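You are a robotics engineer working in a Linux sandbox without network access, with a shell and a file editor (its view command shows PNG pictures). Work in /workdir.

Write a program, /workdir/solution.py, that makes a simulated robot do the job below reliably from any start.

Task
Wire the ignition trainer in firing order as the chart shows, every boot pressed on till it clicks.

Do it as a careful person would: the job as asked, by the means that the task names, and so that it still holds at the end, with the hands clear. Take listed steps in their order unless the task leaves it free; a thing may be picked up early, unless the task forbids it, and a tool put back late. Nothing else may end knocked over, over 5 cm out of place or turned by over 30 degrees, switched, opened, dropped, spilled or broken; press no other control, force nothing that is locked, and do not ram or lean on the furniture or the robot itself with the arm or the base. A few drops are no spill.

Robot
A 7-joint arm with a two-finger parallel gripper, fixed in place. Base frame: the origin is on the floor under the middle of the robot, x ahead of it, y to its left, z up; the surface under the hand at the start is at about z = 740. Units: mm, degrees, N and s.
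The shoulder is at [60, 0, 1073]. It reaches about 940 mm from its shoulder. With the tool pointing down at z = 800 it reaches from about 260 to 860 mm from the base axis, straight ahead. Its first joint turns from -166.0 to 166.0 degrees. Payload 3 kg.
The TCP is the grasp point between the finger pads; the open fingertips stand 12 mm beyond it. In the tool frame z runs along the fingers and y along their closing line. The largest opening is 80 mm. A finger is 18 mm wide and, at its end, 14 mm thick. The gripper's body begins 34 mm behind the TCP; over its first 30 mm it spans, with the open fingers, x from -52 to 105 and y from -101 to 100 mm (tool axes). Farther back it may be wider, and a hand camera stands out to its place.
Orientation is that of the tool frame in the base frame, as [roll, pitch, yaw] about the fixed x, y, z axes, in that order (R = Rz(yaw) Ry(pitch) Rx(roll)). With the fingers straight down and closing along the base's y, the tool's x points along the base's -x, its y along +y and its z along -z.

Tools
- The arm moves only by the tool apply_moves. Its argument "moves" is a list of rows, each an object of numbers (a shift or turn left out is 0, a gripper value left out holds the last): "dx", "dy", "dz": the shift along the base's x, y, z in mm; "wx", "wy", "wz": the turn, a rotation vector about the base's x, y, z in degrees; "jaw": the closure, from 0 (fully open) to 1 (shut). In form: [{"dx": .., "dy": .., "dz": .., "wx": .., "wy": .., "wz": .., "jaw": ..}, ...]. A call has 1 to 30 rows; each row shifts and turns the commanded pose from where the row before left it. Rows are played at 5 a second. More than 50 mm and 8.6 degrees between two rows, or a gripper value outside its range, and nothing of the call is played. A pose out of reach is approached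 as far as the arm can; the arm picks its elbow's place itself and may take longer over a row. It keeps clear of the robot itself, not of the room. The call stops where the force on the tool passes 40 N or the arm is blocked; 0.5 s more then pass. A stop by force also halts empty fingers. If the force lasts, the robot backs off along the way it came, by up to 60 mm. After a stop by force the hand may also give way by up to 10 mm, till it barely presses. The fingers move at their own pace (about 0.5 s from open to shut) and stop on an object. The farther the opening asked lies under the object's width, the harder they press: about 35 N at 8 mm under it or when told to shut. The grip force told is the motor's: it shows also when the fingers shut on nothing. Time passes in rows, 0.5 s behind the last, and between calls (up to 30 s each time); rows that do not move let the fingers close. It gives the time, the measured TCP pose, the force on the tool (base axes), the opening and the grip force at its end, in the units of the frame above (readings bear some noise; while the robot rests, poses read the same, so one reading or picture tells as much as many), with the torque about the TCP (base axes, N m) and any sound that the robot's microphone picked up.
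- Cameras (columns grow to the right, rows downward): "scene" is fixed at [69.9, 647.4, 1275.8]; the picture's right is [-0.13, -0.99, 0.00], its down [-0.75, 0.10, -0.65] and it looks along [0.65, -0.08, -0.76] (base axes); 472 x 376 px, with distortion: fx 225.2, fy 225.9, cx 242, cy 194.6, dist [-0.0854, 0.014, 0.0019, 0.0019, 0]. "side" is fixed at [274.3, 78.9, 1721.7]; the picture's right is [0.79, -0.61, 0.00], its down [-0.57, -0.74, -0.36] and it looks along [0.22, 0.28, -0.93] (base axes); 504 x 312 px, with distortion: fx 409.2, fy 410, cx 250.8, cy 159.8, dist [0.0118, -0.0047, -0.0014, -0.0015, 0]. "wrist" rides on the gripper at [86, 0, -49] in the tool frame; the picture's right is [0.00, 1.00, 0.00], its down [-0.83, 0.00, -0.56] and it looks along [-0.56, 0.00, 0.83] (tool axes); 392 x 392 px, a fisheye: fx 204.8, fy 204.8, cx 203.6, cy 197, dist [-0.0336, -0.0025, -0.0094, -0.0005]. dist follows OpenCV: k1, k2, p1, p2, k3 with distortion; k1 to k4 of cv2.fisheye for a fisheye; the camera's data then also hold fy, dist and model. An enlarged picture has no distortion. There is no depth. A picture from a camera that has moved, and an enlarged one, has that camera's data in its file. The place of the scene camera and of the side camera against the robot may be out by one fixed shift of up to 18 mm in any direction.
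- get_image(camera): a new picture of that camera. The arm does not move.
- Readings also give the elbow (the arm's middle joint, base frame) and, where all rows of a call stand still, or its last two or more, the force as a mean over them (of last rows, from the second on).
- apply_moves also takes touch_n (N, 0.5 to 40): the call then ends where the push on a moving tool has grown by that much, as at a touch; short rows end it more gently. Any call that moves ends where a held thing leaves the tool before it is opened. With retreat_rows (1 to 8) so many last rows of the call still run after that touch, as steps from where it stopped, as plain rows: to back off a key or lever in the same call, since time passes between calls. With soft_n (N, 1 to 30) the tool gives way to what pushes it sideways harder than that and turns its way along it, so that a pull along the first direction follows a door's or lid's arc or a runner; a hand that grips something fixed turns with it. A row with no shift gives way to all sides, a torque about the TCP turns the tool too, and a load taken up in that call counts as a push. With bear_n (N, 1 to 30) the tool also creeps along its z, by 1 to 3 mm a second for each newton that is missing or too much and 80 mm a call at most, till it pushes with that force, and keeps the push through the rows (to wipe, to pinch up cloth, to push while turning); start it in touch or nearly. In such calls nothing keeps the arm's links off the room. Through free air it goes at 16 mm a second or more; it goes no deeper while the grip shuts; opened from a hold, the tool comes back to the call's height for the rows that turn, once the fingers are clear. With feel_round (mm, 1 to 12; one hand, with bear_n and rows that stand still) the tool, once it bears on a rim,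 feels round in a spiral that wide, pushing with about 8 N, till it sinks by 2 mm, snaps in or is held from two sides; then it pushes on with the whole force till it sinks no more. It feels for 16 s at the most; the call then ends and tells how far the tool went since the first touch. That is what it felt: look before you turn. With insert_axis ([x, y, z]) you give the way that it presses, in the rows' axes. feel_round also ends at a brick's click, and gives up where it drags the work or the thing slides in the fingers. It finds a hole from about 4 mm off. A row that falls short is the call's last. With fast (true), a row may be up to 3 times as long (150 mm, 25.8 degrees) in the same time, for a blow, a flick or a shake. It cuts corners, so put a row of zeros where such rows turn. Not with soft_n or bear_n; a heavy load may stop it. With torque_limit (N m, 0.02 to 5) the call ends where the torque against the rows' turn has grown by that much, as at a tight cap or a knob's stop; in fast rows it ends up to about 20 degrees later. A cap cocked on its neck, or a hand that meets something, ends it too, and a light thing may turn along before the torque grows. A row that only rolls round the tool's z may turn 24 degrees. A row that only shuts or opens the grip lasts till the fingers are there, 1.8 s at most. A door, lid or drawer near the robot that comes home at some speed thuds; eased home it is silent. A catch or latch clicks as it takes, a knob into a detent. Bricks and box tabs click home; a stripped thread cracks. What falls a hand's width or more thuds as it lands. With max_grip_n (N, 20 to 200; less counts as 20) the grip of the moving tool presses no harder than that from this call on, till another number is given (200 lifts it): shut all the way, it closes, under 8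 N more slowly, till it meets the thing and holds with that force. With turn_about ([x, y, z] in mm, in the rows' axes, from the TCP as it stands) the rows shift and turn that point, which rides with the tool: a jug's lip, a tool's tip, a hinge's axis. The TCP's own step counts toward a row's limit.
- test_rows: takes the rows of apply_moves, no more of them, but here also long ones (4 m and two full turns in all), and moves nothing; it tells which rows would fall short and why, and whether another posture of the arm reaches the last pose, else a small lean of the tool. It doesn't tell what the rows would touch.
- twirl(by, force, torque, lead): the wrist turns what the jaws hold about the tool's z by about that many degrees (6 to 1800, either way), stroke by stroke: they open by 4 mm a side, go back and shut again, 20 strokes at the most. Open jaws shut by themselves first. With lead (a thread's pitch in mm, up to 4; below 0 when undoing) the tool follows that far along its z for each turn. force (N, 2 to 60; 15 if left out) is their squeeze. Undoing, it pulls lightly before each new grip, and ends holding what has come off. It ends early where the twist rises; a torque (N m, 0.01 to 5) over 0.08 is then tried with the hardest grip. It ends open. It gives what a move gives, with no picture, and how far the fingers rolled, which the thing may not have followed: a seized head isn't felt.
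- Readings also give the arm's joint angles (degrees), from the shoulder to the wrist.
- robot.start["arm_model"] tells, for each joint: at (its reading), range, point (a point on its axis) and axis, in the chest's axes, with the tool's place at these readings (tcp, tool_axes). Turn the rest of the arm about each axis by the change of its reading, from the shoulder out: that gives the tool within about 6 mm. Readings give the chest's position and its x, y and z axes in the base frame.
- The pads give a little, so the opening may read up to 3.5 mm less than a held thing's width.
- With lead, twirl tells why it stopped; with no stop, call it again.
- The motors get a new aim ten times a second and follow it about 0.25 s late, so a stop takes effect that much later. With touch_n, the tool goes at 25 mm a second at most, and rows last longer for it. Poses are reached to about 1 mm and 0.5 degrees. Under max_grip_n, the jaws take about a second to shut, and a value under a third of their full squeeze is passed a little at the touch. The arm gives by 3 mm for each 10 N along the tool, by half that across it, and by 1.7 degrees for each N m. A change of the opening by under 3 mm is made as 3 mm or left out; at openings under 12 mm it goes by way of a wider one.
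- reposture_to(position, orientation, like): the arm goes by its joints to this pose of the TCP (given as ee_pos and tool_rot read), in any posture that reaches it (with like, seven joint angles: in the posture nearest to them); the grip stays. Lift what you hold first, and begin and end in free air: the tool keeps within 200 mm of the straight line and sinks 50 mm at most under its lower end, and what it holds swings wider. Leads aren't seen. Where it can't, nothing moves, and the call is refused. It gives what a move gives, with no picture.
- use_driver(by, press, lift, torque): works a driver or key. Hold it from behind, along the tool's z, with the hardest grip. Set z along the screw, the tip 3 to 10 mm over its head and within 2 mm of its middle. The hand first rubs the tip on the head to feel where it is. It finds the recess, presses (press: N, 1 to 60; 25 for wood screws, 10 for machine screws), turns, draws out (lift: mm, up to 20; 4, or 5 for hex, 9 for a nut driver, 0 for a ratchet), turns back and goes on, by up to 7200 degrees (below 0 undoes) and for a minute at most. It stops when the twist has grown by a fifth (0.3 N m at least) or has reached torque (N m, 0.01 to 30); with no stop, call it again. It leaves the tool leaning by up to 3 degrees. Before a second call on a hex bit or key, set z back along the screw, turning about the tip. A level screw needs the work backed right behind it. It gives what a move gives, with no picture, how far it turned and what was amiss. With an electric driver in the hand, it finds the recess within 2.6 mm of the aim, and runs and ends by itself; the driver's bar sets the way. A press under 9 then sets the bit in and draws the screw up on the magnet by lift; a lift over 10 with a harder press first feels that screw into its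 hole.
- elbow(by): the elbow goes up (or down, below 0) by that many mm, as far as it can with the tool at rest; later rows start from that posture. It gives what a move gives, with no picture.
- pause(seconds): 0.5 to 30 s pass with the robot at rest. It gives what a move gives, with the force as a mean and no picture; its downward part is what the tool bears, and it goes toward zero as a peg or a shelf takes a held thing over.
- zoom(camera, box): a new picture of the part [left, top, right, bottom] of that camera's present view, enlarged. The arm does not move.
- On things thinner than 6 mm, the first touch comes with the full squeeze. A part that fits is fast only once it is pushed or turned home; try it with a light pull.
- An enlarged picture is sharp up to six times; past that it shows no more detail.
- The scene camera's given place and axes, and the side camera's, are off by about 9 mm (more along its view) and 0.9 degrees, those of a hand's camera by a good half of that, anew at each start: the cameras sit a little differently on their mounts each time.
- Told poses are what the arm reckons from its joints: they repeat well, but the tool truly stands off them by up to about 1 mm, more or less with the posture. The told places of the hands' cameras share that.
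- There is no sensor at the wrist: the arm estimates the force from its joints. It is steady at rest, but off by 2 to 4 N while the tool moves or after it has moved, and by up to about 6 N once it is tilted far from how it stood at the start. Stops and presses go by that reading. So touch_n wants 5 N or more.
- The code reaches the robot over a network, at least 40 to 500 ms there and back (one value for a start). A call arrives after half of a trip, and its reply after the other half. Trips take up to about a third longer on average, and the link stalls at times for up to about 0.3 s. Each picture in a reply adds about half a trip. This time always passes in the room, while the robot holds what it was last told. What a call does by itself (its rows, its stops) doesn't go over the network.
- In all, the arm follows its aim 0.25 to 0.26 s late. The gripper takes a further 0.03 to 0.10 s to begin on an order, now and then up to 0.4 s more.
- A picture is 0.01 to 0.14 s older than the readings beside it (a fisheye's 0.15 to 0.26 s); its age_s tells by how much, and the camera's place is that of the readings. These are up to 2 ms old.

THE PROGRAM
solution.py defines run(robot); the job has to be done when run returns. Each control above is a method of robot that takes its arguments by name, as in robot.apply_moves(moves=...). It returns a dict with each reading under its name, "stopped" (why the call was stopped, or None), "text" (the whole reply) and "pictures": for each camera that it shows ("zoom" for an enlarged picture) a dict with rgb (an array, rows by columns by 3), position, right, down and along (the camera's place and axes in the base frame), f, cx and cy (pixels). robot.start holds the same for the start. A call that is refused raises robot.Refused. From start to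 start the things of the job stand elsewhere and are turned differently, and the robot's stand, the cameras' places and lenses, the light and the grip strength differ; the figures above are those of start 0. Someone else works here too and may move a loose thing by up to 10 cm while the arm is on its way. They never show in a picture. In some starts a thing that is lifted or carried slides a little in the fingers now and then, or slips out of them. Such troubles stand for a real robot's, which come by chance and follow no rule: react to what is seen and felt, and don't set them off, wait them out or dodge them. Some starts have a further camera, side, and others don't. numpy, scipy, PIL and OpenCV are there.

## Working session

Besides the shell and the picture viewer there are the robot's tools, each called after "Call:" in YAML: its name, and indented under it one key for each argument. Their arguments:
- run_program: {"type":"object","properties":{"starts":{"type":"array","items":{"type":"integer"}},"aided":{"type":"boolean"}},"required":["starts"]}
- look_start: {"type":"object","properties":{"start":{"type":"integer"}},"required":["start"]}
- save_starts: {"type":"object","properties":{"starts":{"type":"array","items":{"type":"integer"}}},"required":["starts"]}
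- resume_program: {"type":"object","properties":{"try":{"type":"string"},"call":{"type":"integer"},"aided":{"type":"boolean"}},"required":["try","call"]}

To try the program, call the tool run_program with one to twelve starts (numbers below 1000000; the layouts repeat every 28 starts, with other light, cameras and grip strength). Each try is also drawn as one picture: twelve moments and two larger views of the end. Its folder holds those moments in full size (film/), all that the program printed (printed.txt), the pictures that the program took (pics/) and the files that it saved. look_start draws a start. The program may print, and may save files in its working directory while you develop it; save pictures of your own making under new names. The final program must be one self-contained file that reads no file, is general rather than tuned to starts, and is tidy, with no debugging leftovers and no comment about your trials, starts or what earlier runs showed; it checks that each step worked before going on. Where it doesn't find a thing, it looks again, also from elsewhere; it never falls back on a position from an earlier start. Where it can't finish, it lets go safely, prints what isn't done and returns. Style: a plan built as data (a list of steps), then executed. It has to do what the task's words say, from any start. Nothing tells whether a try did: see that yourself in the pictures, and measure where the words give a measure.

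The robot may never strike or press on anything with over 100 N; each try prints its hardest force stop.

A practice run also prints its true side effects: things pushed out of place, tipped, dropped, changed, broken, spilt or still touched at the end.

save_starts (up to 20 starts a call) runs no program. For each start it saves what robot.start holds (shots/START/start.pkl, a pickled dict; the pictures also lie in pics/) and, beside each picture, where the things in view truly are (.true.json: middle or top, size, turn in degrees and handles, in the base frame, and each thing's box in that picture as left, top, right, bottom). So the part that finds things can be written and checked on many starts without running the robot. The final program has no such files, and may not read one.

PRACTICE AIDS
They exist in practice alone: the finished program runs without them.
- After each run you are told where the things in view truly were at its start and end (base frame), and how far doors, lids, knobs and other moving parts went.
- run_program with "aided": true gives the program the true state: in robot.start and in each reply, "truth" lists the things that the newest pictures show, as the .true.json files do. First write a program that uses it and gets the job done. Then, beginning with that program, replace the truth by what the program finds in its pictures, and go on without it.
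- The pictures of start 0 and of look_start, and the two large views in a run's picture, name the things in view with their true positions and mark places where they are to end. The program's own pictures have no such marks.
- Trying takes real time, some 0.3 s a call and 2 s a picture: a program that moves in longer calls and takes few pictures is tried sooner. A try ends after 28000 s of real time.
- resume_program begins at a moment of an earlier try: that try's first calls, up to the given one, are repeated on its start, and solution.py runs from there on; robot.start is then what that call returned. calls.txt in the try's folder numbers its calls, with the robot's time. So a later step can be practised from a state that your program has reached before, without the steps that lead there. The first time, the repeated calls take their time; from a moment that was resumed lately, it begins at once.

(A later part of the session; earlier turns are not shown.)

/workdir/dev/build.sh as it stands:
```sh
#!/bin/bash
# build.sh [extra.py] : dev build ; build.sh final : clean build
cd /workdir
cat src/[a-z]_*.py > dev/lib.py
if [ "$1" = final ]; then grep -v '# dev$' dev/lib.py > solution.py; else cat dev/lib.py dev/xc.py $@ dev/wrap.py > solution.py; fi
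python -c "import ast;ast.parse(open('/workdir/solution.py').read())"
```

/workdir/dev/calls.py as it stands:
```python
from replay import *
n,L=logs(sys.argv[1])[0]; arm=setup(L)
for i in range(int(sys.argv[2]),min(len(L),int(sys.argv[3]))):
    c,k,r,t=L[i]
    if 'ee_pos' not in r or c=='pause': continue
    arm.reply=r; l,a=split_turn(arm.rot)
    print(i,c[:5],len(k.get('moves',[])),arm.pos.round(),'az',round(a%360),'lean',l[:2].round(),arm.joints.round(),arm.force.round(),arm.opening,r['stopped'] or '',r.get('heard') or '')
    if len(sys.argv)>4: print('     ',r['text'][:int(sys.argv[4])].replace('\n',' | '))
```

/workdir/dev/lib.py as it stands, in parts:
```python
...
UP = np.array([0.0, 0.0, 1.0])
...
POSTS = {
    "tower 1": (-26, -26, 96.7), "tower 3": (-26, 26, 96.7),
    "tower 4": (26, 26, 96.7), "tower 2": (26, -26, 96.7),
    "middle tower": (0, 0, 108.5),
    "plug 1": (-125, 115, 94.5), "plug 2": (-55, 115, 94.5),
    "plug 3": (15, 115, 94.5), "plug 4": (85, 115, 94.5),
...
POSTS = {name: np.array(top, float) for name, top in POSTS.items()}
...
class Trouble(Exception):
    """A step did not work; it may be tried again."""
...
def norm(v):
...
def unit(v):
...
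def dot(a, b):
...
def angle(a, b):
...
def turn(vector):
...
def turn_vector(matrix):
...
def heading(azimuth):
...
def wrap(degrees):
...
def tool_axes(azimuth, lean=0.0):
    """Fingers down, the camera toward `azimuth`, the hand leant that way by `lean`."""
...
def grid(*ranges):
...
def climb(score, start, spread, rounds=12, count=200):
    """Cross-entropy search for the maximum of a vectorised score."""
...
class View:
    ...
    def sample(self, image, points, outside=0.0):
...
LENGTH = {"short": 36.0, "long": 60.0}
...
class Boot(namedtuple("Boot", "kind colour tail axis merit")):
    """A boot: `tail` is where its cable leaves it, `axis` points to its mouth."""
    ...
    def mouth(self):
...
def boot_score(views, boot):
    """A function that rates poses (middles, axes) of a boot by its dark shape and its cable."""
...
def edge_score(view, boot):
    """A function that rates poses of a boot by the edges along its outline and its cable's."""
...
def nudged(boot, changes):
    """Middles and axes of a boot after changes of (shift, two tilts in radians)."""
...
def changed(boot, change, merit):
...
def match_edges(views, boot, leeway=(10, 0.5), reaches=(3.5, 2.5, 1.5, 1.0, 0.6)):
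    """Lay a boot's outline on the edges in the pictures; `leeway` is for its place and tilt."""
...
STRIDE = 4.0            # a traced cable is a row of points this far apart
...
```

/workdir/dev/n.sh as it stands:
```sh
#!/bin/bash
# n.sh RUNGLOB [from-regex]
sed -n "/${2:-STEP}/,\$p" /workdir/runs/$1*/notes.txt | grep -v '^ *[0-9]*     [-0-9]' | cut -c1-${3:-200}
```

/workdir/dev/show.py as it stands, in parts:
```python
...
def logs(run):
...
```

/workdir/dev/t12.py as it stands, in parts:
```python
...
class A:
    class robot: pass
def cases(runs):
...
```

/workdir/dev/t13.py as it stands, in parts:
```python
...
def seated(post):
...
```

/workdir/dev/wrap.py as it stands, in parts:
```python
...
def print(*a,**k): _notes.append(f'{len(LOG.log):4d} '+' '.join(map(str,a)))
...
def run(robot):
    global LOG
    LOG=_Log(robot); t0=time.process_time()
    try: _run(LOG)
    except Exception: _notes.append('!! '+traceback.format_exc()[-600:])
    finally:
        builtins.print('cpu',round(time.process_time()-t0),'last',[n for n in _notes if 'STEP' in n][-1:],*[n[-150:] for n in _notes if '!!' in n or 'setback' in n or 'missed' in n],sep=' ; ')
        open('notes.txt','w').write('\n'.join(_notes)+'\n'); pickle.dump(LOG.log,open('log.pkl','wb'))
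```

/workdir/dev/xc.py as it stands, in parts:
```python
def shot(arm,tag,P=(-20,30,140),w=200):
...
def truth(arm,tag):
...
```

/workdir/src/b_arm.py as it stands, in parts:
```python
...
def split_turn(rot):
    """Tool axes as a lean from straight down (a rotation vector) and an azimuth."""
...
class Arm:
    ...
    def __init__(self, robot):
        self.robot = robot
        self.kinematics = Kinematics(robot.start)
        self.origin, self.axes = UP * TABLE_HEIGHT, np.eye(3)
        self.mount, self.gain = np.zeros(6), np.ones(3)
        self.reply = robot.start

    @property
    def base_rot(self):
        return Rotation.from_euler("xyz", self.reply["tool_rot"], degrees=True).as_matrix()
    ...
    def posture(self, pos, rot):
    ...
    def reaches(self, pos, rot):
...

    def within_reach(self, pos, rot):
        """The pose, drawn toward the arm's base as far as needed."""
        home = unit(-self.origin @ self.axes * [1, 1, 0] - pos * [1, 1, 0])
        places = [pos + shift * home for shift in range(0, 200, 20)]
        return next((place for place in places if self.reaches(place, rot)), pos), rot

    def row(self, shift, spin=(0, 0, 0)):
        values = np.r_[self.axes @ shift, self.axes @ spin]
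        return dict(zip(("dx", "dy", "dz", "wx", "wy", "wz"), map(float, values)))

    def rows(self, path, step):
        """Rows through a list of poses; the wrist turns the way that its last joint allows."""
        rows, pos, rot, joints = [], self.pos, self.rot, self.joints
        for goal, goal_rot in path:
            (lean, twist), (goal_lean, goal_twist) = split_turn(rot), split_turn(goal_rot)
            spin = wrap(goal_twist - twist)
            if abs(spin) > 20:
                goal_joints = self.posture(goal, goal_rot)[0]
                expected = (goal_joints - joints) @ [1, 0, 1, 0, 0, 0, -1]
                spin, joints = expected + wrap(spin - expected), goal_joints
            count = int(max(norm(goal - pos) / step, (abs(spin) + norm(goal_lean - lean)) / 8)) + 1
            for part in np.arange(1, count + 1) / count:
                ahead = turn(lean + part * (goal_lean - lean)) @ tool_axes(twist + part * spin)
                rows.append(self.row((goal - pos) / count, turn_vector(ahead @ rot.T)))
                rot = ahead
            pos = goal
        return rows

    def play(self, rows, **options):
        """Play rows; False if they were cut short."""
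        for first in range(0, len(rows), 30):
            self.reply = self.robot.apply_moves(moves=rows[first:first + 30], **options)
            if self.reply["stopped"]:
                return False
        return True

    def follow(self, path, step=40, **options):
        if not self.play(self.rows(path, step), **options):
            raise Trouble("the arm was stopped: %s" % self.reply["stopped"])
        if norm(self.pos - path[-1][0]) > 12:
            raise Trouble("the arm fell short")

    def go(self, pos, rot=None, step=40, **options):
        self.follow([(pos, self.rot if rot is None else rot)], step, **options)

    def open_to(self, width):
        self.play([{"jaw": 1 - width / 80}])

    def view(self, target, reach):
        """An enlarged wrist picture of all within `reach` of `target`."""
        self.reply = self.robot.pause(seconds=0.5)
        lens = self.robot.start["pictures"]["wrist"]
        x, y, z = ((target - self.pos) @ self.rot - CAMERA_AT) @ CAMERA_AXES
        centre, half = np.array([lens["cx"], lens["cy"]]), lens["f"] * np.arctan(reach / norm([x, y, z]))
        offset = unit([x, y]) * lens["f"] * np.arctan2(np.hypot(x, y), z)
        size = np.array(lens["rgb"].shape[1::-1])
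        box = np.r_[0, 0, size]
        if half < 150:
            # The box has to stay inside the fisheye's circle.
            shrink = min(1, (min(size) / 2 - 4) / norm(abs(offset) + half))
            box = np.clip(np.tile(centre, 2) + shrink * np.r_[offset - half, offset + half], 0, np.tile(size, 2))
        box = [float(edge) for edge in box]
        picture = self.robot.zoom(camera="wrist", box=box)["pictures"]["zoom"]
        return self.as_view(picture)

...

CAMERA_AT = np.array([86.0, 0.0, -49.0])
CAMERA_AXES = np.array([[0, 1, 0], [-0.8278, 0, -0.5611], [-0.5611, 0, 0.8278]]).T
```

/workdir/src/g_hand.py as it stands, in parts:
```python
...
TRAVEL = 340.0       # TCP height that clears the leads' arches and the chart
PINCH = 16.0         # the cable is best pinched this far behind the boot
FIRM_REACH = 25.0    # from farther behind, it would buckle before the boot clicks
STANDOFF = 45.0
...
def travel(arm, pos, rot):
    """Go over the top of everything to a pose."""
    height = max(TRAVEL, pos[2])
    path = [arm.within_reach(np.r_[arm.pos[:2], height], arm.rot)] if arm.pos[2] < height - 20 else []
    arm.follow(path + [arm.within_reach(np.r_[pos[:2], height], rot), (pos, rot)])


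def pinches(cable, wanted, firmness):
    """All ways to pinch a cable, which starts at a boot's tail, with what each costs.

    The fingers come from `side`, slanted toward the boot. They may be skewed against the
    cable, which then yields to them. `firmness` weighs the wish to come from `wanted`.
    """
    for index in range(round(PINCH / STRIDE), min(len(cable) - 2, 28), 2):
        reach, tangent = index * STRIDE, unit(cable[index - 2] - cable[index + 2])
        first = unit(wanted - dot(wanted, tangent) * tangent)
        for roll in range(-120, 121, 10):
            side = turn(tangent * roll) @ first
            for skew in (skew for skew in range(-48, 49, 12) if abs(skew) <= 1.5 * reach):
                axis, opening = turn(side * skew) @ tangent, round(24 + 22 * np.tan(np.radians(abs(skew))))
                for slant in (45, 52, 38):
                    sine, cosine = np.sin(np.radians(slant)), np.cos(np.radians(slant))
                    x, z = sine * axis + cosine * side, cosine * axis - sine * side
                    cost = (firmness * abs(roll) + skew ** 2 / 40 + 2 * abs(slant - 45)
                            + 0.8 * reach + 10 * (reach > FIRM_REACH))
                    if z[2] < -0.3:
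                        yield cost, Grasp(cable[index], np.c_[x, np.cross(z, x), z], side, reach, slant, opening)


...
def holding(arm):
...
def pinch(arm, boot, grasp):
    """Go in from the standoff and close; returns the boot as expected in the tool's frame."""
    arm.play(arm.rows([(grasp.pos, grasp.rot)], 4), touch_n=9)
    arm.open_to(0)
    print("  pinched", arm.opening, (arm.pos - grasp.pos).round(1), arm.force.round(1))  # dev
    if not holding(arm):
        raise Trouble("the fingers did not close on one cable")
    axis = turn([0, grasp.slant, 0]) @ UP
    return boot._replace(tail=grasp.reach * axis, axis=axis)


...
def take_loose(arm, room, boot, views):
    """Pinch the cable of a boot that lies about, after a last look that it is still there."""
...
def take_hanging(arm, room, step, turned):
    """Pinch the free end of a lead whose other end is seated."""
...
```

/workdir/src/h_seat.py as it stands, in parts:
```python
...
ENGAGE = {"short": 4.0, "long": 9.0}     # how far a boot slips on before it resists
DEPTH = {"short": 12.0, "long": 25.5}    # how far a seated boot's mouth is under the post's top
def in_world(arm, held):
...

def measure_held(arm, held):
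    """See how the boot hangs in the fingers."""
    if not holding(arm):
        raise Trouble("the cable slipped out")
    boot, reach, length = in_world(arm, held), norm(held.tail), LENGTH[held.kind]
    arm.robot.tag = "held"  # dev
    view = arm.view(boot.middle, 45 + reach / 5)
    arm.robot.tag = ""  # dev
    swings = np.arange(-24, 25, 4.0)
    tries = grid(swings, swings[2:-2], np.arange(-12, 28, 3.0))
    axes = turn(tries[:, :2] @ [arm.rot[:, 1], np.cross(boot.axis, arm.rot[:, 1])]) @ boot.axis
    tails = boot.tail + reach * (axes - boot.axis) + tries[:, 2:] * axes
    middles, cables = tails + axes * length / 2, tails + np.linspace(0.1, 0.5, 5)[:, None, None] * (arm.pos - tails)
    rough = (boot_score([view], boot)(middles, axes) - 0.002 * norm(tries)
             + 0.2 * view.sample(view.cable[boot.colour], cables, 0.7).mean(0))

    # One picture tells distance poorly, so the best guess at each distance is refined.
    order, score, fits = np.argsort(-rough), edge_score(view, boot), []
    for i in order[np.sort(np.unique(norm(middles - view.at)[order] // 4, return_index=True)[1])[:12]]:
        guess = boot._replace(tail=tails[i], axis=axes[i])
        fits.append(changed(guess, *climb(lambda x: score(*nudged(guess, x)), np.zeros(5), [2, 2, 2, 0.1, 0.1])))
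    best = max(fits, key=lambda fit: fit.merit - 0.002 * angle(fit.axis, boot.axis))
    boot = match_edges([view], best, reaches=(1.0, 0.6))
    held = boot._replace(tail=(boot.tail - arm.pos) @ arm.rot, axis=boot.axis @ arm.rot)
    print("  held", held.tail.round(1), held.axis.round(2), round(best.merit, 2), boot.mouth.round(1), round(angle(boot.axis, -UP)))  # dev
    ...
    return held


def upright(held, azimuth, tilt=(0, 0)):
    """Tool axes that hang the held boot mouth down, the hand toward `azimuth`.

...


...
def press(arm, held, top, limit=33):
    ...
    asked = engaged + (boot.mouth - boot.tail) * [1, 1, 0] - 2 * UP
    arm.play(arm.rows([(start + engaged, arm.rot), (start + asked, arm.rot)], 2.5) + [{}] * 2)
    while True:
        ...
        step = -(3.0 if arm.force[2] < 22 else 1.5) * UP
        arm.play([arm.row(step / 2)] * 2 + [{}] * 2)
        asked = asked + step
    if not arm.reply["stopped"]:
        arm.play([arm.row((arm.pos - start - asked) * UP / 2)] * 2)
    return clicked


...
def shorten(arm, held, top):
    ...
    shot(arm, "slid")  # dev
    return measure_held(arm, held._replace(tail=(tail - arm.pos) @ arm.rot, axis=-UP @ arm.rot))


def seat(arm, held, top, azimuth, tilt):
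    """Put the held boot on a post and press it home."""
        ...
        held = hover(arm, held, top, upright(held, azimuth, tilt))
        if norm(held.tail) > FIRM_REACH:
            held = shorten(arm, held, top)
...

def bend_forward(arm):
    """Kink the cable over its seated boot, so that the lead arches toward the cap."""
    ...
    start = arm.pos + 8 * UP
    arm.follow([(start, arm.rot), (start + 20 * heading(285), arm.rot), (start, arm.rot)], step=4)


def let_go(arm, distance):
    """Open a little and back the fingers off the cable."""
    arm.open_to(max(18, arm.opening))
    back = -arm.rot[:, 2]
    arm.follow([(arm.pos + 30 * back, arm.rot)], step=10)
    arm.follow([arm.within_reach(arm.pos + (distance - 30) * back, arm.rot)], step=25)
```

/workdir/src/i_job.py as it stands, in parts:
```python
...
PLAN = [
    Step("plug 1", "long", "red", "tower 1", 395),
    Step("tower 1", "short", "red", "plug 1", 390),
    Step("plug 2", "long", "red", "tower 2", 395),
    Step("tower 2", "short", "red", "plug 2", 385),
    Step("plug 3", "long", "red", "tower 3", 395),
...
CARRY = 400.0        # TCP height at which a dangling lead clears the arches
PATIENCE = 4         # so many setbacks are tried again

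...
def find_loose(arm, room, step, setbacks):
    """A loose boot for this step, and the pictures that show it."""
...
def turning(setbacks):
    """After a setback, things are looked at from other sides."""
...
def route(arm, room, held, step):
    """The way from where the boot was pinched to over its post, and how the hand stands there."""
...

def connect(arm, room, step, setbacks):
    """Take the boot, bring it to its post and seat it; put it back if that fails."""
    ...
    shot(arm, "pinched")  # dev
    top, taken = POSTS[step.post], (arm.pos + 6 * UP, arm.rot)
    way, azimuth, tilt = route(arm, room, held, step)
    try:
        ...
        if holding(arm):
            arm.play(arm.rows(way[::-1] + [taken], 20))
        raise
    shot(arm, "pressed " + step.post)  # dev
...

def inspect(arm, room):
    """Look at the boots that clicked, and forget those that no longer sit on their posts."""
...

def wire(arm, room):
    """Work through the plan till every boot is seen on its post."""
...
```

```bash
cd /workdir/dev && python - <<'E'
from replay import *
for run in ('032','027','029'):
  n,L=logs(run)[0]
  R=lambda r:Rotation.from_euler('xyz',r['tool_rot'],degrees=True).as_matrix()
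  p,rot=np.array(L[0][2]['ee_pos']),R(L[0][2]); E=[]
  for i,(c,k,r,t) in enumerate(L):
    if c!='apply_moves': continue
    for m in k['moves']:
        p=p+[m.get(a,0) for a in('dx','dy','dz')]; rot=turn([m.get(a,0) for a in('wx','wy','wz')])@rot
    if r['stopped']: print('  stop',i,r['stopped'][:150]); p,rot=np.array(r['ee_pos']),R(r)
    e=norm(p-r['ee_pos']),norm(turn_vector(rot@R(r).T))
    if norm(r['ft_force'])<6: E.append(e)
    if (e[0]>2.5 or e[1]>1.5) and norm(r['ft_force'])<6: print('  ',i,np.round(e,1))
  print(run,np.median(E,0),np.array(E[-3:]))
E
```

```text
   73 [4.3 0.2]
   126 [2.6 0.1]
   150 [2.9 0.4]
   165 [2.8 0.1]
   175 [4.1 0.1]
   228 [3.7 0.3]
   247 [2.7 0.1]
   255 [75.3  2.7]
   256 [169.5   5.4]
   258 [56.2 16.3]
   259 [57.1 16.1]
  stop 260 stopped in row 18: the force on the tool passed its limit at 77 N (the readings are from after the stop); the commanded pose is now the measured one
   278 [50.6 28.8]
032 [1.45 0.2 ] [[ 0.92  0.36]
 [ 0.65  0.28]
 [50.59 28.82]]
   72 [4.2 0.2]
   135 [2.7 0.2]
   136 [2.9 0.3]
   144 [2.6 0.1]
   146 [2.5 0.1]
   147 [3.5 0.3]
   150 [3.1 0.2]
   153 [3.1 0.2]
   157 [2.6 0.3]
   159 [2.7 0.3]
   160 [2.7 0.3]
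   161 [2.7 0.3]
   165 [2.6 0.4]
   173 [3.2 0.4]
   175 [2.8 0.4]
   176 [3.3 0.3]
   180 [3.2 0.3]
   189 [3.3 0.3]
   199 [2.5 0.2]
   200 [2.7 0.1]
   202 [2.8 0.2]
   212 [2.8 0.3]
   213 [3.1 0.3]
   214 [2.8 0.3]
   225 [3.2 0.2]
   226 [2.9 0.3]
   227 [2.6 0.3]
   236 [2.6 0.3]
   243 [2.6 0.2]
   244 [3.2 0.5]
   246 [2.9 0.1]
  stop 260 stopped in row 4: the force on the tool passed its limit at 45 N (the readings are from after the stop); the commanded pose is now the measured one
027 [2.18 0.26] [[1.71 0.32]
 [1.73 0.43]
 [2.17 0.15]]
   125 [3.1 0.4]
   237 [2.9 0.2]
   240 [3.  0.4]
   243 [2.8 0.4]
   244 [3.3 0.2]
   245 [2.7 0.1]
   248 [2.8 0.5]
   251 [3.  0.2]
   252 [2.9 0.3]
   253 [2.9 0.2]
   254 [2.9 0.2]
   255 [2.9 0.2]
   257 [2.7 0.2]
   266 [2.9 0.3]
   272 [2.8 0.1]
   275 [3.  0.1]
   276 [2.5 0.2]
   292 [3.5 0.2]
   293 [3.2 0.2]
   294 [3.7 0.2]
   298 [4.  0.2]
   299 [3.6 0.2]
   302 [2.8 0.2]
   305 [3.9 0.2]
   309 [4.3 0.1]
   310 [4.  0.2]
  stop 311 stopped in row 3: the force on the tool changed by as much as was asked; the commanded pose now lies on the row's line, as far along as the tool got
   339 [5.3 0.7]
   354 [2.7 0.7]
   355 [2.9 0.7]
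   358 [2.9 0.6]
   361 [2.6 0.6]
   362 [2.7 0.5]
   364 [3.4 0.5]
   365 [3.2 0.5]
   384 [2.5 0.4]
029 [1.67 0.24] [[2.54 0.42]
 [1.83 0.52]
 [1.82 0.45]]
```

```bash
cd /workdir && python - <<'E'
p='src/b_arm.py'; s=open(p).read()
a=s.index("    def row(self"); b=s.index("    def view(self")
s=s[:a]+'''    def rows(self, path, step):
        """Rows (shift, turn) through a list of poses; the wrist turns the way that its last joint allows."""
        rows, (pos, rot), joints = [], self.ahead or (self.pos, self.rot), self.joints
        for goal, goal_rot in path:
            (lean, twist), (goal_lean, goal_twist) = split_turn(rot), split_turn(goal_rot)
            spin = wrap(goal_twist - twist)
            if abs(spin) > 20:
                goal_joints = self.posture(goal, goal_rot)[0]
                expected = (goal_joints - joints) @ [1, 0, 1, 0, 0, 0, -1]
                spin, joints = expected + wrap(spin - expected), goal_joints
            count = int(max(norm(goal - pos) / step, (abs(spin) + norm(goal_lean - lean)) / 8)) + 1
            for part in np.arange(1, count + 1) / count:
                before, rot = rot, turn(lean + part * (goal_lean - lean)) @ tool_axes(twist + part * spin)
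                rows.append(((goal - pos) / count, turn_vector(rot @ before.T)))
            pos = goal
        return rows

    def play(self, rows, **options):
        """Play rows; False if the arm was stopped or fell short."""
        for first in range(0, len(rows), 30):
            (pos, rot), moves = self.ahead or (self.pos, self.rot), []
            for shift, spin in rows[first:first + 30]:
                pos, rot = pos + shift, turn(spin) @ rot
                values = np.r_[self.axes @ shift, self.axes @ spin].tolist()
                moves.append(dict(zip(("dx", "dy", "dz", "wx", "wy", "wz"), values)))
            self.reply = self.robot.apply_moves(moves=moves, **options)
            short = norm(pos - self.pos) > 10 or norm(turn_vector(rot @ self.rot.T)) > 5
            self.ahead = (pos, rot) if short and not self.reply["stopped"] else None
            if short or self.reply["stopped"]:
                return False
        return True

    def follow(self, path, step=40):
        if not self.play(self.rows(path, step)):
            raise Trouble("the arm did not get there (%s)" % (self.reply["stopped"] or "out of reach"))

    def go(self, pos, rot=None, step=40):
        self.follow([(pos, self.rot if rot is None else rot)], step)

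    def feel(self, pos, rot):
        """Go slowly toward a pose, till it is reached or something is touched."""
        self.play(self.rows([(pos, rot)], 4), touch_n=9)

    def lift_elbow(self):
        """In free air, undo the elbow's slow drift to one side."""
        joints, margin = self.posture(self.pos, self.rot)
        if margin > 6 and abs(joints[0] - self.joints[0]) > 20:
            print("  reposture", self.joints.round(), joints.round())  # dev
            self.reply = self.robot.reposture_to(position=list(self.reply["ee_pos"]),
                                                 orientation=list(self.reply["tool_rot"]), like=joints.tolist())
            self.ahead = None

    def open_to(self, width):
        self.reply = self.robot.apply_moves(moves=[{"jaw": max(0.0, 1 - width / 80)}])

'''+s[b:]
s=s.replace("""        self.reply = robot.start

""","""        self.reply = robot.start
        self.ahead = None       # the commanded pose, while the arm is short of it

""")
s=s.replace('''CAMERA_AT = np.array''','''STILL = (np.zeros(3), np.zeros(3))
CAMERA_AT = np.array''')
open(p,'w').write(s)

p='src/g_hand.py'; s=open(p).read()
s=s.replace("""    arm.follow(path + [arm.within_reach(np.r_[pos[:2], height], rot), (pos, rot)])
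""","""    arm.follow(path + [arm.within_reach(np.r_[pos[:2], height], rot)])
    arm.lift_elbow()
    if norm(pos - arm.pos) > 3:
        arm.go(pos, rot, step=25)
""")
s=s.replace("    arm.play(arm.rows([(grasp.pos, grasp.rot)], 4), touch_n=9)\n","    arm.feel(grasp.pos, grasp.rot)\n")
open(p,'w').write(s)

p='src/h_seat.py'; s=open(p).read()
s=s.replace("2.5) + [{}] * 2)","2.5) + [STILL] * 2)")
s=s.replace("arm.play([arm.row(step / 2)] * 2 + [{}] * 2)","arm.play([(step / 2, np.zeros(3))] * 2 + [STILL] * 2)")
s=s.replace("arm.play([arm.row((arm.pos - start - asked) * UP / 2)] * 2)","arm.play([((arm.pos - start - asked) * UP / 2, np.zeros(3))] * 2)")
s=s.replace("heading(285)","heading(262)")
open(p,'w').write(s)

p='src/i_job.py'; s=open(p).read()
s=s.replace("""    top, taken = POSTS[step.post], (arm.pos + 6 * UP, arm.rot)
""","""    top, taken = POSTS[step.post], (arm.pos, arm.rot)
""")
s=s.replace("""            arm.play(arm.rows(way[::-1] + [taken], 20))
""","""            put_back(arm, way[:-1], *taken)
""")
s=s.replace('''def connect(''','''def put_back(arm, way, pos, rot):
    """Carry the held boot back along its way, to where it was pinched."""
    above = arm.within_reach(np.r_[arm.pos[:2], max(arm.pos[2] + 30, way[-1][0][2])], arm.rot)
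    arm.follow([above] + way[::-1] + [(pos + 30 * UP, rot)], step=20)
    arm.feel(pos + 5 * UP, rot)


def connect(''')
open(p,'w').write(s)
E
dev/build.sh
```

```text
(no output)
```

Call:
run_program:
  starts: [0]
  aided: true

```text
start 0: the program ran to its end; ended at 572 s after 422 calls; force stops 2, the hardest at 55 N; side effects: ht coil lead is still touched; picture: runs/033_start0/film.png
truly, at the start (base frame, mm): plug lead middle [172.0, 555.0, 745.0]; long boot middle [251.0, 469.0, 749.0], turned 66.0 degrees; short boot middle [281.0, 548.0, 751.0], turned -151.0 degrees; plug lead middle [622.0, 78.0, 745.0]; long boot middle [514.0, 123.0, 749.0], turned -157.0 degrees; short boot middle [578.0, 178.0, 751.0], turned 53.0 degrees; plug lead middle [257.0, 671.0, 745.0]; long boot middle [345.0, 593.0, 749.0], turned 72.0 degrees; short boot middle [366.0, 675.0, 751.0], turned -145.0 degrees; plug lead middle [736.0, 163.0, 745.0]; long boot middle [623.0, 195.0, 749.0], turned -150.0 degrees; short boot middle [680.0, 257.0, 751.0], turned 60.0 degrees; coil lead middle [349.0, 378.0, 804.0]; short boot middle [415.0, 250.0, 751.0], turned -144.0 degrees
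truly, at the end (base frame, mm): plug lead middle [476.0, 384.0, 936.0]; long boot middle [507.0, 485.0, 840.0], turned 162.0 degrees; short boot middle [464.0, 327.0, 845.0], turned 168.0 degrees; plug lead middle [504.0, 421.0, 945.0]; long boot middle [555.0, 437.0, 841.0], turned -168.0 degrees; short boot middle [466.0, 403.0, 842.0], turned 138.0 degrees; plug lead middle [446.0, 443.0, 942.0]; long boot middle [457.0, 534.0, 840.0], turned 156.0 degrees; short boot middle [428.0, 367.0, 843.0], turned 169.0 degrees; plug lead middle [736.0, 163.0, 745.0]; long boot middle [623.0, 195.0, 749.0], turned -150.0 degrees; short boot middle [680.0, 257.0, 751.0], turned 60.0 degrees; coil lead middle [371.0, 354.0, 904.0]; short boot middle [488.0, 267.0, 935.0], turned 64.0 degrees; chart middle [703.0, 590.0, 873.0], turned -47.0 degrees
cpu ; 29 ; last ; [' 370 STEP middle tower'] ; (stopped in row 13: the force on the tool passed its limit at 55 N (the readings are from after the stop); the commanded pose is now the measured one) ; (stopped in row 3: the force on the tool passed its limit at 42 N (the readings are from after the stop); the commanded pose is now the measured one)
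```

```bash
cd /workdir && dev/n.sh 033 STEP 170 | grep -v -E 'seen|cable|close' | sed -E 's/ T .* (l\[[^l]*)$/ T .. \1/'
```

```text
  29 STEP plug 1
  31   reposture [ 54.  10.  33. 107.  -6.  66.  90.] [ 85.   8.  -0. 107.  -0.  65.  86.]
  43   grasp [-288.   55.   16.] side [-0.1  -0.05  0.99] y [ 0.43 -0.9   0.  ] 16.0 52 24 (12, 16, 20, 9, 200) 30
  50   pinched 5.7 [ 0.  -0.1 -0.4] [-0.7 -0.7  2.5]
  51   azimuth 395
  56    T l[-127, 107, 275]14 s[-70, 65, 207]21
  58   held [ 8.1 -0.2 16.3] [ 0.82 -0.03  0.58] 0.66 [-131.4  112.9  245.1] 13
  61   held [ 8.4 -0.3 16.1] [ 0.81 -0.03  0.59] 0.7 [-125.   115.7  115.4] 13
  64   held [ 8.3 -0.1 16. ] [ 0.81 -0.03  0.59] 0.68 [-125.1  114.7  103.4] 13
  85    T l[-125, 114, 100]3 s[-102, 57, 41]20
  85 STEP tower 1
  91   reposture [  60.   13.  -24.  101.   18.   70. -105.] [  38.   12.    1.  102.   12.   68. -101.]
  99   arch [-100.   51.   59.] 292 0.91 [0.9 0.8 0.8 0.8 0.8 0.8] [-101.   51.   56.] [-0.05  0.38 -0.92] 0.45
  99   grasp [-85.  21. 140.] side [0.93 0.36 0.03] y [ 0.34 -0.85 -0.41] 88.0 45 24 (14, 6, 18, 24, 97) 85
 104   pinched 5.7 [-1.2 -0.2 -0.3] [ 1.7 -1.2  2.4]
 105   azimuth 390
 109    T l[-124, 113, 100]3 s[-39, -20, 145]7
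 111   held [55.6 -9.4 69.3] [ 0.76 -0.13  0.64] 0.59 [-38.3 -17.  127. ] 9
 114   held [ 55.7 -10.2  69.6] [ 0.77 -0.14  0.62] 0.68 [-26.6 -23.7 116.5] 2
 117   held [55.9 -9.9 68.9] [ 0.76 -0.14  0.63] 0.65 [-25.9 -26.5 106.4] 1
 126   held [ 9.4 -0.2 13.8] [ 0.81 -0.13  0.57] 0.54 [-26.4 -27.2  92.7] 5
 141    T l[-124, 113, 100]3 s[-26, -26, 103]4
 141 STEP plug 2
 154   grasp [-270.  -95.   16.] side [-0.09 -0.04  0.99] y [ 0.35 -0.94 -0.  ] 16.0 52 24 (13, 16, 40, 11, 134) 31
 161   pinched 5.7 [-0.3  0.3  0.1] [-1.3 -0.3  2.6]
 162   azimuth 395
 167    T .. l[-124, 113, 100]3 s[-26, -26, 103]4 s[-1, 63, 208]22
 169   held [ 8.1  0.1 17.6] [ 0.84 -0.03  0.55] 0.67 [-57.9 114.1 244.8] 13
 172   held [ 8.4 -0.3 17.6] [ 0.82 -0.03  0.57] 0.71 [-56.2 115.4 114.4] 14
 175   held [ 8.7  0.1 17.4] [ 0.82 -0.03  0.57] 0.68 [-54.3 115.1 103.1] 13
 196    T .. l[-124, 113, 100]3 s[-26, -26, 103]4
 196 STEP tower 2
 206   reposture [ 54.  -1. -21. 120.  12.  57. -72.] [ 33.  -1.   1. 120.  13.  57. -73.]
 210   arch [-22.  56.  59.] 299 0.93 [0.9 0.9 0.9 0.8 0.8 0.8] [-22.  57.  56.] [ 0.19  0.86 -0.47] 0.39
 210   grasp [ -2.  32. 133.] side [ 0.92  0.38 -0.04] y [ 0.34 -0.86 -0.39] 80.0 45 24 (9, 4, 33, 29, 149) 79
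 215   pinched 5.7 [-0.7 -0.1 -0. ] [ 2.2 -0.7  3.6]
 216   azimuth 385
 220    T .. l[-124, 113, 100]3 s[-26, -26, 103]4
 222   held [52.9  0.1 61.5] [ 0.76 -0.01  0.65] 0.57 [ 23.8 -27.2 125.6] 5
 225   held [52.9  0.6 63.4] [ 0.8  -0.01  0.6 ] 0.55 [ 26.8 -26.5 116. ] 3
 228   held [53.7  0.1 59.6] [ 0.76 -0.    0.65] 0.53 [ 27.5 -25.3 107.6] 0
 231   held [53.1  0.3 61.2] [ 0.77 -0.    0.63] 0.54 [ 24.7 -26.2 104.7] 1
 240   held [11.2 -0.4 14.2] [0.8 0.  0.6] 0.62 [ 26.2 -26.6  92. ] 4
 255    T .. l[-124, 113, 100]3 s[-26, -26, 103]4
 255 STEP plug 3
 258   reposture [ 80.   7. -47. 112.   6.  64.  78.] [ 34.   4.   0. 112.   0.  64.  82.]
 267   reposture [ 26.   3. -23. 114.   2.  64. -80.] [  3.   3.   0. 114.   0.  64. -79.]
 271   grasp [ 254. -137.   16.] side [0.03 0.   1.  ] y [ 0.19  0.98 -0.01] 16.0 45 29 (9, 12, 19, -3, 135) 26
 278   pinched 5.4 [-0.2 -0.2  0.6] [ 0.3 -2.4  4.3]
 279   azimuth 395
 285    T .. l[-124, 113, 100]3 s[-26, -26, 103]4
 287   held [ 7.3 -0.4 16.2] [0.66 0.   0.75] 0.64 [  6.4 109.3 243.8] 14
 290   held [ 6.6  0.5 16.3] [ 0.68 -0.03  0.74] 0.57 [ 14.8 115.9 114.3] 14
 293   held [ 6.5 -0.3 17.3] [ 0.68 -0.03  0.73] 0.55 [ 15.1 116.1 103.4] 14
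 314    T .. l[-124, 113, 100]3 s[-26, -26, 103]4
 314 STEP tower 3
 327   arch [65. 69. 62.] 317 0.93 [0.9 0.9 0.9 0.9 0.9 0.9] [67. 69. 62.] [-0.3   0.17 -0.94] 0.4
 327   grasp [72. 63. 84.] side [ 0.96  0.23 -0.14] y [ 0.12 -0.84 -0.52] 24.0 45 29 (11, 1, 57, 45, 143) 33
 332   pinched 5.7 [ 0.5 -0.4 -0.3] [ 1.8 -0.8  2.6]
 333   azimuth 358
 337    T .. l[-124, 113, 100]3 s[-26, -26, 103]4
 339   held [ 7.5  0.4 26.6] [0.73 0.01 0.68] 0.64 [-38.5  26.  126.4] 2
 342   held [ 8.4  0.2 25.7] [0.7  0.02 0.71] 0.66 [-27.   26.4 116.7] 3
 345   held [ 7.7 -0.5 27. ] [0.71 0.   0.7 ] 0.66 [-26.7  26.6 105.3] 2
 354   held [13.9 -0.3 10.2] [ 0.71 -0.    0.7 ] 0.65 [-24.9  26.5  92. ] 2
 370    T .. l[-124, 113, 100]3 s[-26, -26, 103]4
 370 STEP middle tower
 372   reposture [ 15. -37.  44. 142.  27.  68.  71.] [ 64. -26.  -0. 144.   0.  62.  93.]
 377   reposture [ 66. -60. -18. 162. -16.  76.  23.] [ 44. -57.  -0. 163.   0.  74.   7.]
 382   reposture [ 53. -37. -31. 147. -19.  67. -67.] [ 18. -32.  -0. 148.   0.  63. -83.]
 386   grasp [   2. -114.   18.] side [-0.12  0.01  0.99] y [ 0.52 -0.85  0.07] 24.0 52 40 (15, 32, 35, 5, 63) 70
 388   reposture [ 24. -30.  28. 151. -40.  44. -91.] [ 53. -25.   1. 150. -53.  54. -81.]
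 394   pinched 5.4 [-0.3 -0.1 -0. ] [ 0.9 -0.5  2.2]
 395   azimuth 378
 399    T .. l[-124, 113, 100]3 s[-26, -26, 103]4 s[52, 17, 156]3
 401   held [12.8 -0.7 23.8] [0.82 0.01 0.57] 0.62 [ 53.5  17.8 137.9] 4
 404   held [12.6 -0.3 24. ] [ 0.82 -0.03  0.57] 0.63 [ -1.4   1.2 128.2] 2
 407   held [12.9 -0.2 24.5] [ 0.85 -0.04  0.52] 0.59 [  2.6   0.6 117.3] 4
 410   held [12.6 -0.6 24.2] [ 0.84 -0.02  0.54] 0.57 [ -1.1  -0.3 117.4] 3
 419   held [ 0.2  0.7 19.9] [ 0.88 -0.05  0.48] 0.37 [-13.4  -2.1 106.2] 7
 421 setback: the arm did not get there (stopped in row 13: the force on the tool passed its limit at 55 N (the readings are from after the stop); the commanded pose is n
!! room)
    ~~~~^^^^^^^^^^^
  File "solution.py", line 1207, in wire
    let_go(arm, 60)
    ~~~~~~^^^^^^^^^
  File "solution.py", line 1052, in let_go
    arm.follow([(arm.pos + 30 * back, arm.rot)], step=10)
    ~~~~~~~~~~^^^^^^^^^^^^^^^^^^^^^^^^^^^^^^^^^^^^^^^^^^^
  File "solution.py", line 237, in follow
    raise Trouble("the arm did not get there (%s)" % (self.reply["stopped"] or "out of reach"))
<run_path>.Trouble: the arm did not get there (stopped in row 3: the force on the tool passed its limit at 42 N (the readings are from after the stop); the commanded pose
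```

```bash
cd /workdir/dev && python calls.py 033 409 424 | cut -c1-150; python show.py 033 '^(3[6-9][0-9]|4[0-9][0-9]) (held|hung|slid|trouble|done|pinched)' 4 400
```

```text
410 apply 2 [ 12.   1. 173.] az 18 lean [-17.  53.] [  28.   31.   -2.  103.   43.   88. -146.] [ 2. -1.  6.] 5.4  
411 apply 4 [ 12.   1. 164.] az 19 lean [-16.  53.] [  28.   32.   -2.  103.   43.   86. -147.] [ 2. -2.  9.] 5.4  
413 apply 1 [ 12.   1. 165.] az 18 lean [-17.  53.] [  28.   32.   -2.  103.   43.   87. -147.] [ 2. -1.  4.] 13.5  
414 apply 2 [  0.   0. 155.] az 18 lean [-17.  53.] [  29.   32.   -1.  104.   44.   85. -147.] [ 5. -0.  5.] 13.8  
415 apply 1 [ -1.  -0. 153.] az 18 lean [-17.  53.] [  29.   32.   -1.  105.   44.   85. -147.] [ 3. -0.  4.] 5.4  
420 apply 27 [ 59. -71. 191.] az 2 lean [-0.  8.] [  38.    2.   -5.  138.   12.   42. -113.] [-1.  5. -1.] 5.4 stopped in row 13: the force on the to
421 apply 1 [ 58. -67. 191.] az 2 lean [1. 8.] [  38.    2.   -5.  139.   12.   40. -113.] [-2.  6. -2.] 17.4  
422 apply 3 [ 60. -66. 208.] az 2 lean [1. 8.] [  38.    0.   -5.  138.   11.   43. -112.] [-0. -0.  1.] 15.0 stopped in row 3: the force on the tool 
10
```

View /workdir/view/a.png

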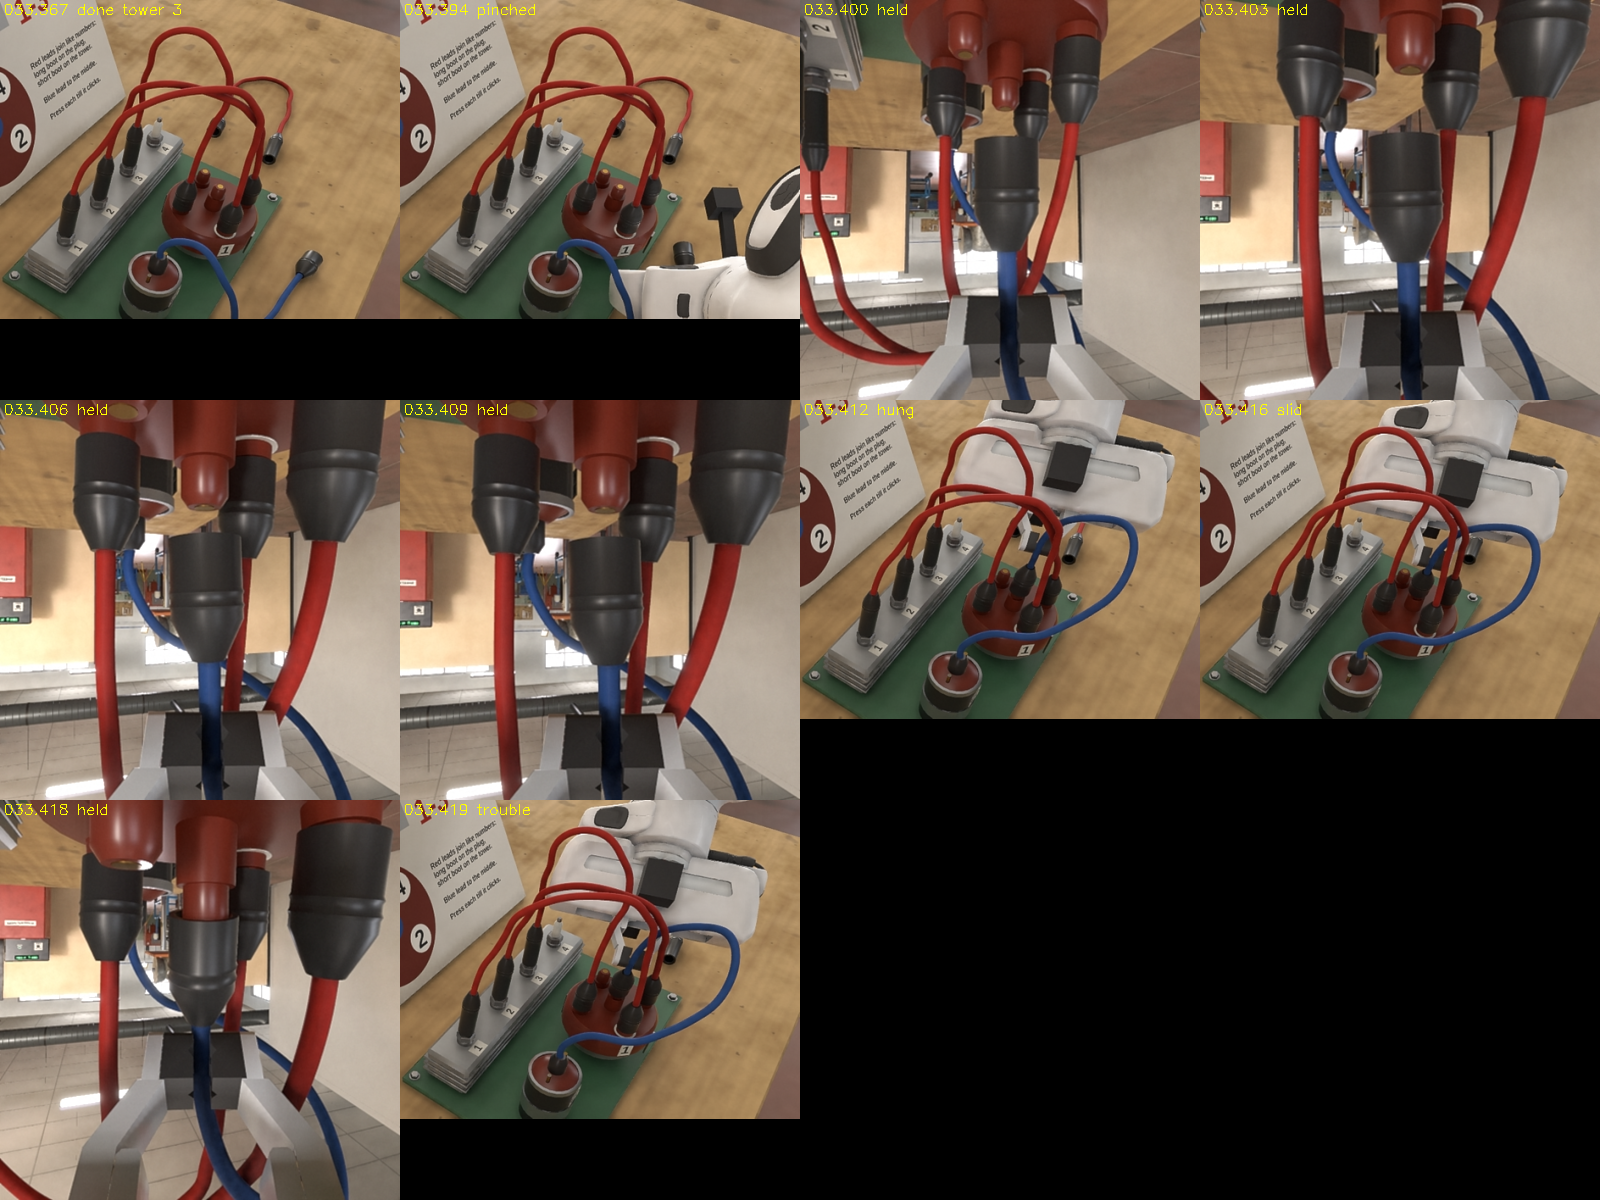

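```bash
cd /workdir && python - <<'E'
p='src/b_arm.py'; s=open(p).read()
a=s.index("    def within_reach"); b=s.index("    def rows(self")
s=s[:a]+'''    def within_reach(self, pos, rot):
        """The pose, drawn toward the middle of the arm's range as far as needed."""
        home = (-self.origin @ self.axes - pos) * [1, 1, 0]
        places = [pos + shift * np.sign(norm(home) - 450) * unit(home) for shift in range(0, 200, 20)]
        return next((place for place in places if self.reaches(place, rot)), pos), rot

'''+s[b:]
open(p,'w').write(s)

p='src/g_hand.py'; s=open(p).read()
s=s.replace("""    for index in range(round(PINCH / STRIDE), min(len(cable) - 2, 28), 2):
        reach, tangent = index * STRIDE, unit(cable[index - 2] - cable[index + 2])
""","""    for index in (4, 5, *range(6, 28, 2)):
        reach, on_table = index * STRIDE, cable[index, 2] < 13
        tangent = unit((cable[index - 3] - cable[index + 3]) * [1, 1, not on_table])
""")
s=s.replace("if abs(skew) <= 1.5 * reach):","if abs(skew) <= 2 * reach):")
s=s.replace("+ 0.8 * reach + 10 * (reach > FIRM_REACH))","+ 0.8 * reach + 15 * (reach > FIRM_REACH))")
s=s.replace("FIRM_REACH = 25.0","FIRM_REACH = 23.0")
open(p,'w').write(s)

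p='src/h_seat.py'; s=open(p).read()
a=s.index("def measure_held"); b=s.index("def upright")
s=s[:a]+'''def measure_held(arm, held, post=None):
    """See how the boot hangs in the fingers, or stands on `post` below them."""
    if not holding(arm):
        raise Trouble("the cable slipped out")
    boot, length = in_world(arm, held), LENGTH[held.kind]
    pivot, slides = (arm.pos, np.arange(-12, 28, 3.0)) if post is None else (post, np.arange(-6, 7, 2.0))
    reach = dot(boot.tail - pivot, boot.axis)
    arm.robot.tag = "held"  # dev
    view = arm.view(boot.middle, 45 + norm(held.tail) / 5)
    arm.robot.tag = ""  # dev
    swings = np.arange(-24, 25, 4.0)
    tries = grid(swings, swings[2:-2], slides)
    axes = turn(tries[:, :2] @ [arm.rot[:, 1], np.cross(boot.axis, arm.rot[:, 1])]) @ boot.axis
    tails = boot.tail + reach * (axes - boot.axis) + tries[:, 2:] * axes
    middles, cables = tails + axes * length / 2, tails + np.linspace(0.1, 0.5, 5)[:, None, None] * (arm.pos - tails)
    rough = (boot_score([view], boot)(middles, axes) - 0.002 * norm(tries)
             + 0.2 * view.sample(view.cable[boot.colour], cables, 0.7).mean(0))
    edges, play = edge_score(view, boot), 12 + reach / 4 if post is None else 2

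    def score(middles, axes):
        stray = np.maximum(norm(np.cross(pivot - middles, axes)) - play, 0)
        return edges(middles, axes) - 0.03 * stray - 0.002 * angle(axes, boot.axis)

    # One picture tells distance poorly, so the best guess at each distance is refined.
    order, fits = np.argsort(-rough), []
    for i in order[np.sort(np.unique(norm(middles - view.at)[order] // 3, return_index=True)[1])[:12]]:
        guess = boot._replace(tail=tails[i], axis=axes[i])
        fits.append(changed(guess, *climb(lambda x: score(*nudged(guess, x)), np.zeros(5), [2, 2, 2, 0.1, 0.1])))
    best = max(fits, key=lambda fit: fit.merit)
    boot = match_edges([view], best, leeway=(2, 0.1), reaches=(1.0, 0.6))
    held = boot._replace(tail=(boot.tail - arm.pos) @ arm.rot, axis=boot.axis @ arm.rot)
    print("  held", held.tail.round(1), held.axis.round(2), round(best.merit, 2), boot.mouth.round(1), round(angle(boot.axis, -UP)))  # dev
    if best.merit < 0.3 and post is not None:
        return measure_held(arm, held)
    if best.merit < 0.3:
        raise Trouble("the boot does not show below the fingers")
    return held


'''+s[b:]
s=s.replace("axis=-UP @ arm.rot))","axis=-UP @ arm.rot), top)")
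s=s.replace("if norm(held.tail) > FIRM_REACH:","if dot(held.tail, held.axis) > FIRM_REACH:")
a=s.index("def let_go")
s=s[:a]+'''def let_go(arm, distance):
    """Open a little and back the fingers off the cable."""
    arm.open_to(max(18, arm.opening))
    arm.feel(*arm.within_reach(arm.pos - distance * arm.rot[:, 2], arm.rot))


'''
open(p,'w').write(s)

p='src/i_job.py'; s=open(p).read()
a=s.index("def put_back"); b=s.index("def inspect")
s=s[:a]+'''def put_back(arm, passed):
    """Carry the held boot back through the poses that it passed, to where it was pinched."""
    (pos, rot), *way = passed
    above = np.r_[arm.pos[:2], max(arm.pos[2], passed[-1][0][2])]
    arm.follow([(above, arm.rot)] + way[::-1] + [(pos + 30 * UP, rot)], step=15)
    arm.feel(pos + 5 * UP, rot)


def connect(arm, room, step, setbacks):
    """Take the boot, bring it to its post and seat it; put it back if that fails."""
    if step.partner in room.seated:
        held = take_hanging(arm, room, step, turning(setbacks))
    else:
        held = take_loose(arm, room, *find_loose(arm, room, step, setbacks))
    shot(arm, "pinched")  # dev
    top, passed = POSTS[step.post], [(arm.pos, arm.rot)]
    try:
        way, azimuth, tilt = route(arm, room, held, step)
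        for pose in way:
            arm.follow([pose], step=20)
            passed.append(pose)
            if not holding(arm):
                raise Trouble("the cable slipped out")
        truth(arm, "")  # dev
        seat(arm, measure_held(arm, held), top, azimuth, tilt)
    except Trouble as trouble:  # dev
        print("trouble:", trouble); shot(arm, "trouble")  # dev
        if holding(arm): put_back(arm, passed)  # dev
        raise  # dev
    except Trouble:
        if holding(arm):
            put_back(arm, passed)
        raise
    shot(arm, "pressed " + step.post)  # dev
    room.seated[step.post] = Boot(step.kind, step.colour, top + (LENGTH[step.kind] - DEPTH[step.kind]) * UP, -UP, 1)
    if step.colour == "red" and step.partner not in room.seated:
        bend_forward(arm)
    let_go(arm, 50 if step.kind == "long" else 130)


'''+s[b:]
a=s.index("def wire"); b=s.index("def run")
s=s[:a]+'''def undone(room):
    return [step for step in PLAN if step.post not in room.seated]


def wire(arm, room):
    """Work through the plan till every boot is seen on its post."""
    for setbacks in range(PATIENCE):
        try:
            if setbacks:
                let_go(arm, 100)
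                inspect(arm, room)
            for number, step in enumerate(undone(room)):
                print("STEP", step.post)  # dev
                connect(arm, room, step, 0 if number else setbacks)
                travel(arm, *arm.within_reach(np.r_[arm.pos[:2], TRAVEL], arm.rot)); shot(arm, "done " + step.post); truth(arm, step.post)  # dev
            inspect(arm, room)
            if not undone(room):
                return
        except (Trouble, arm.robot.Refused) as trouble:
            print("setback:", trouble)


'''+s[b:]
s=s.replace("PATIENCE = 4         # so many setbacks are tried again","PATIENCE = 4         # the job is given up after so many setbacks")
open(p,'w').write(s)
p='dev/wrap.py'; s=open(p).read()
s=s.replace("n[-150:] for n","(n[-150:] if '!!' in n else n[:70]) for n")
open(p,'w').write(s)
E
dev/build.sh; cd dev; cat > t23.py <<'E'
# on-post fits vs truth
from t12 import *
ims=[]
for n,v,post,kind,c,tilt,d in cases(sys.argv[1]):
    top=POSTS[post]
    if c[2]-LENGTH[kind]/2>top[2]: continue
    a=A(); a.pos,a.rot,a.opening=v.hand; a.view=lambda *x:v
    tail=top+(LENGTH[kind]-ENGAGE[kind])*UP
    f=io.StringIO()
    with contextlib.redirect_stdout(f): h=measure_held(a,Boot(kind,'blue' if 'mid' in post else 'red',(tail-a.pos)@a.rot,-UP@a.rot,0),top)
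    b=in_world(a,h); print(n[:3],v.i,post,(b.middle-c).round(1),tilt,f.getvalue().strip())
E
python t23.py 029,033
```

```text
029 116 tower 1 [-0.2 -0.4 -0.1] 9 held [10.9  0.1 14.3] [0.82 0.02 0.57] 0.55 [-26.2 -27.2  91.8] 5
029 219 tower 2 [ 0.4 -0.7 -0.4] 10 held [10.9 -0.3 13.3] [ 0.83 -0.18  0.52] 0.53 [ 26.7 -26.1  92.5] 8
029 331 tower 3 [ 0.5  0.1 -1.1] 2 held [12.1  0.  13.2] [0.72 0.01 0.7 ] 0.61 [-24.5  25.4  91.6] 2
029 383 middle tower [-1.8 -0.9  0.1] 8 held [11.8  0.3 14.2] [ 0.89 -0.01  0.46] 0.46 [ -2.9  -0.4 103.9] 4
033 125 tower 1 [-0.1  0.4 -0.2] 8 held [ 9.4 -0.2 13.8] [ 0.81 -0.13  0.57] 0.53 [-26.5 -27.3  92.7] 5
033 239 tower 2 [ 0.3  0.2 -0.8] 4 held [11.1 -0.5 14.2] [0.8  0.01 0.6 ] 0.61 [ 25.9 -26.8  92.1] 4
033 353 tower 3 [ 0.7 -0.4 -0.8] 4 held [13.9 -0.3 10.3] [ 0.71 -0.    0.7 ] 0.64 [-24.9  26.5  92. ] 2
033 418 middle tower [ 1.8  0.7 -0.4] 15 held [ 7.8  0.1 15.7] [0.98 0.01 0.22] 0.35 [  3.7   1.9 104.8] 22
```

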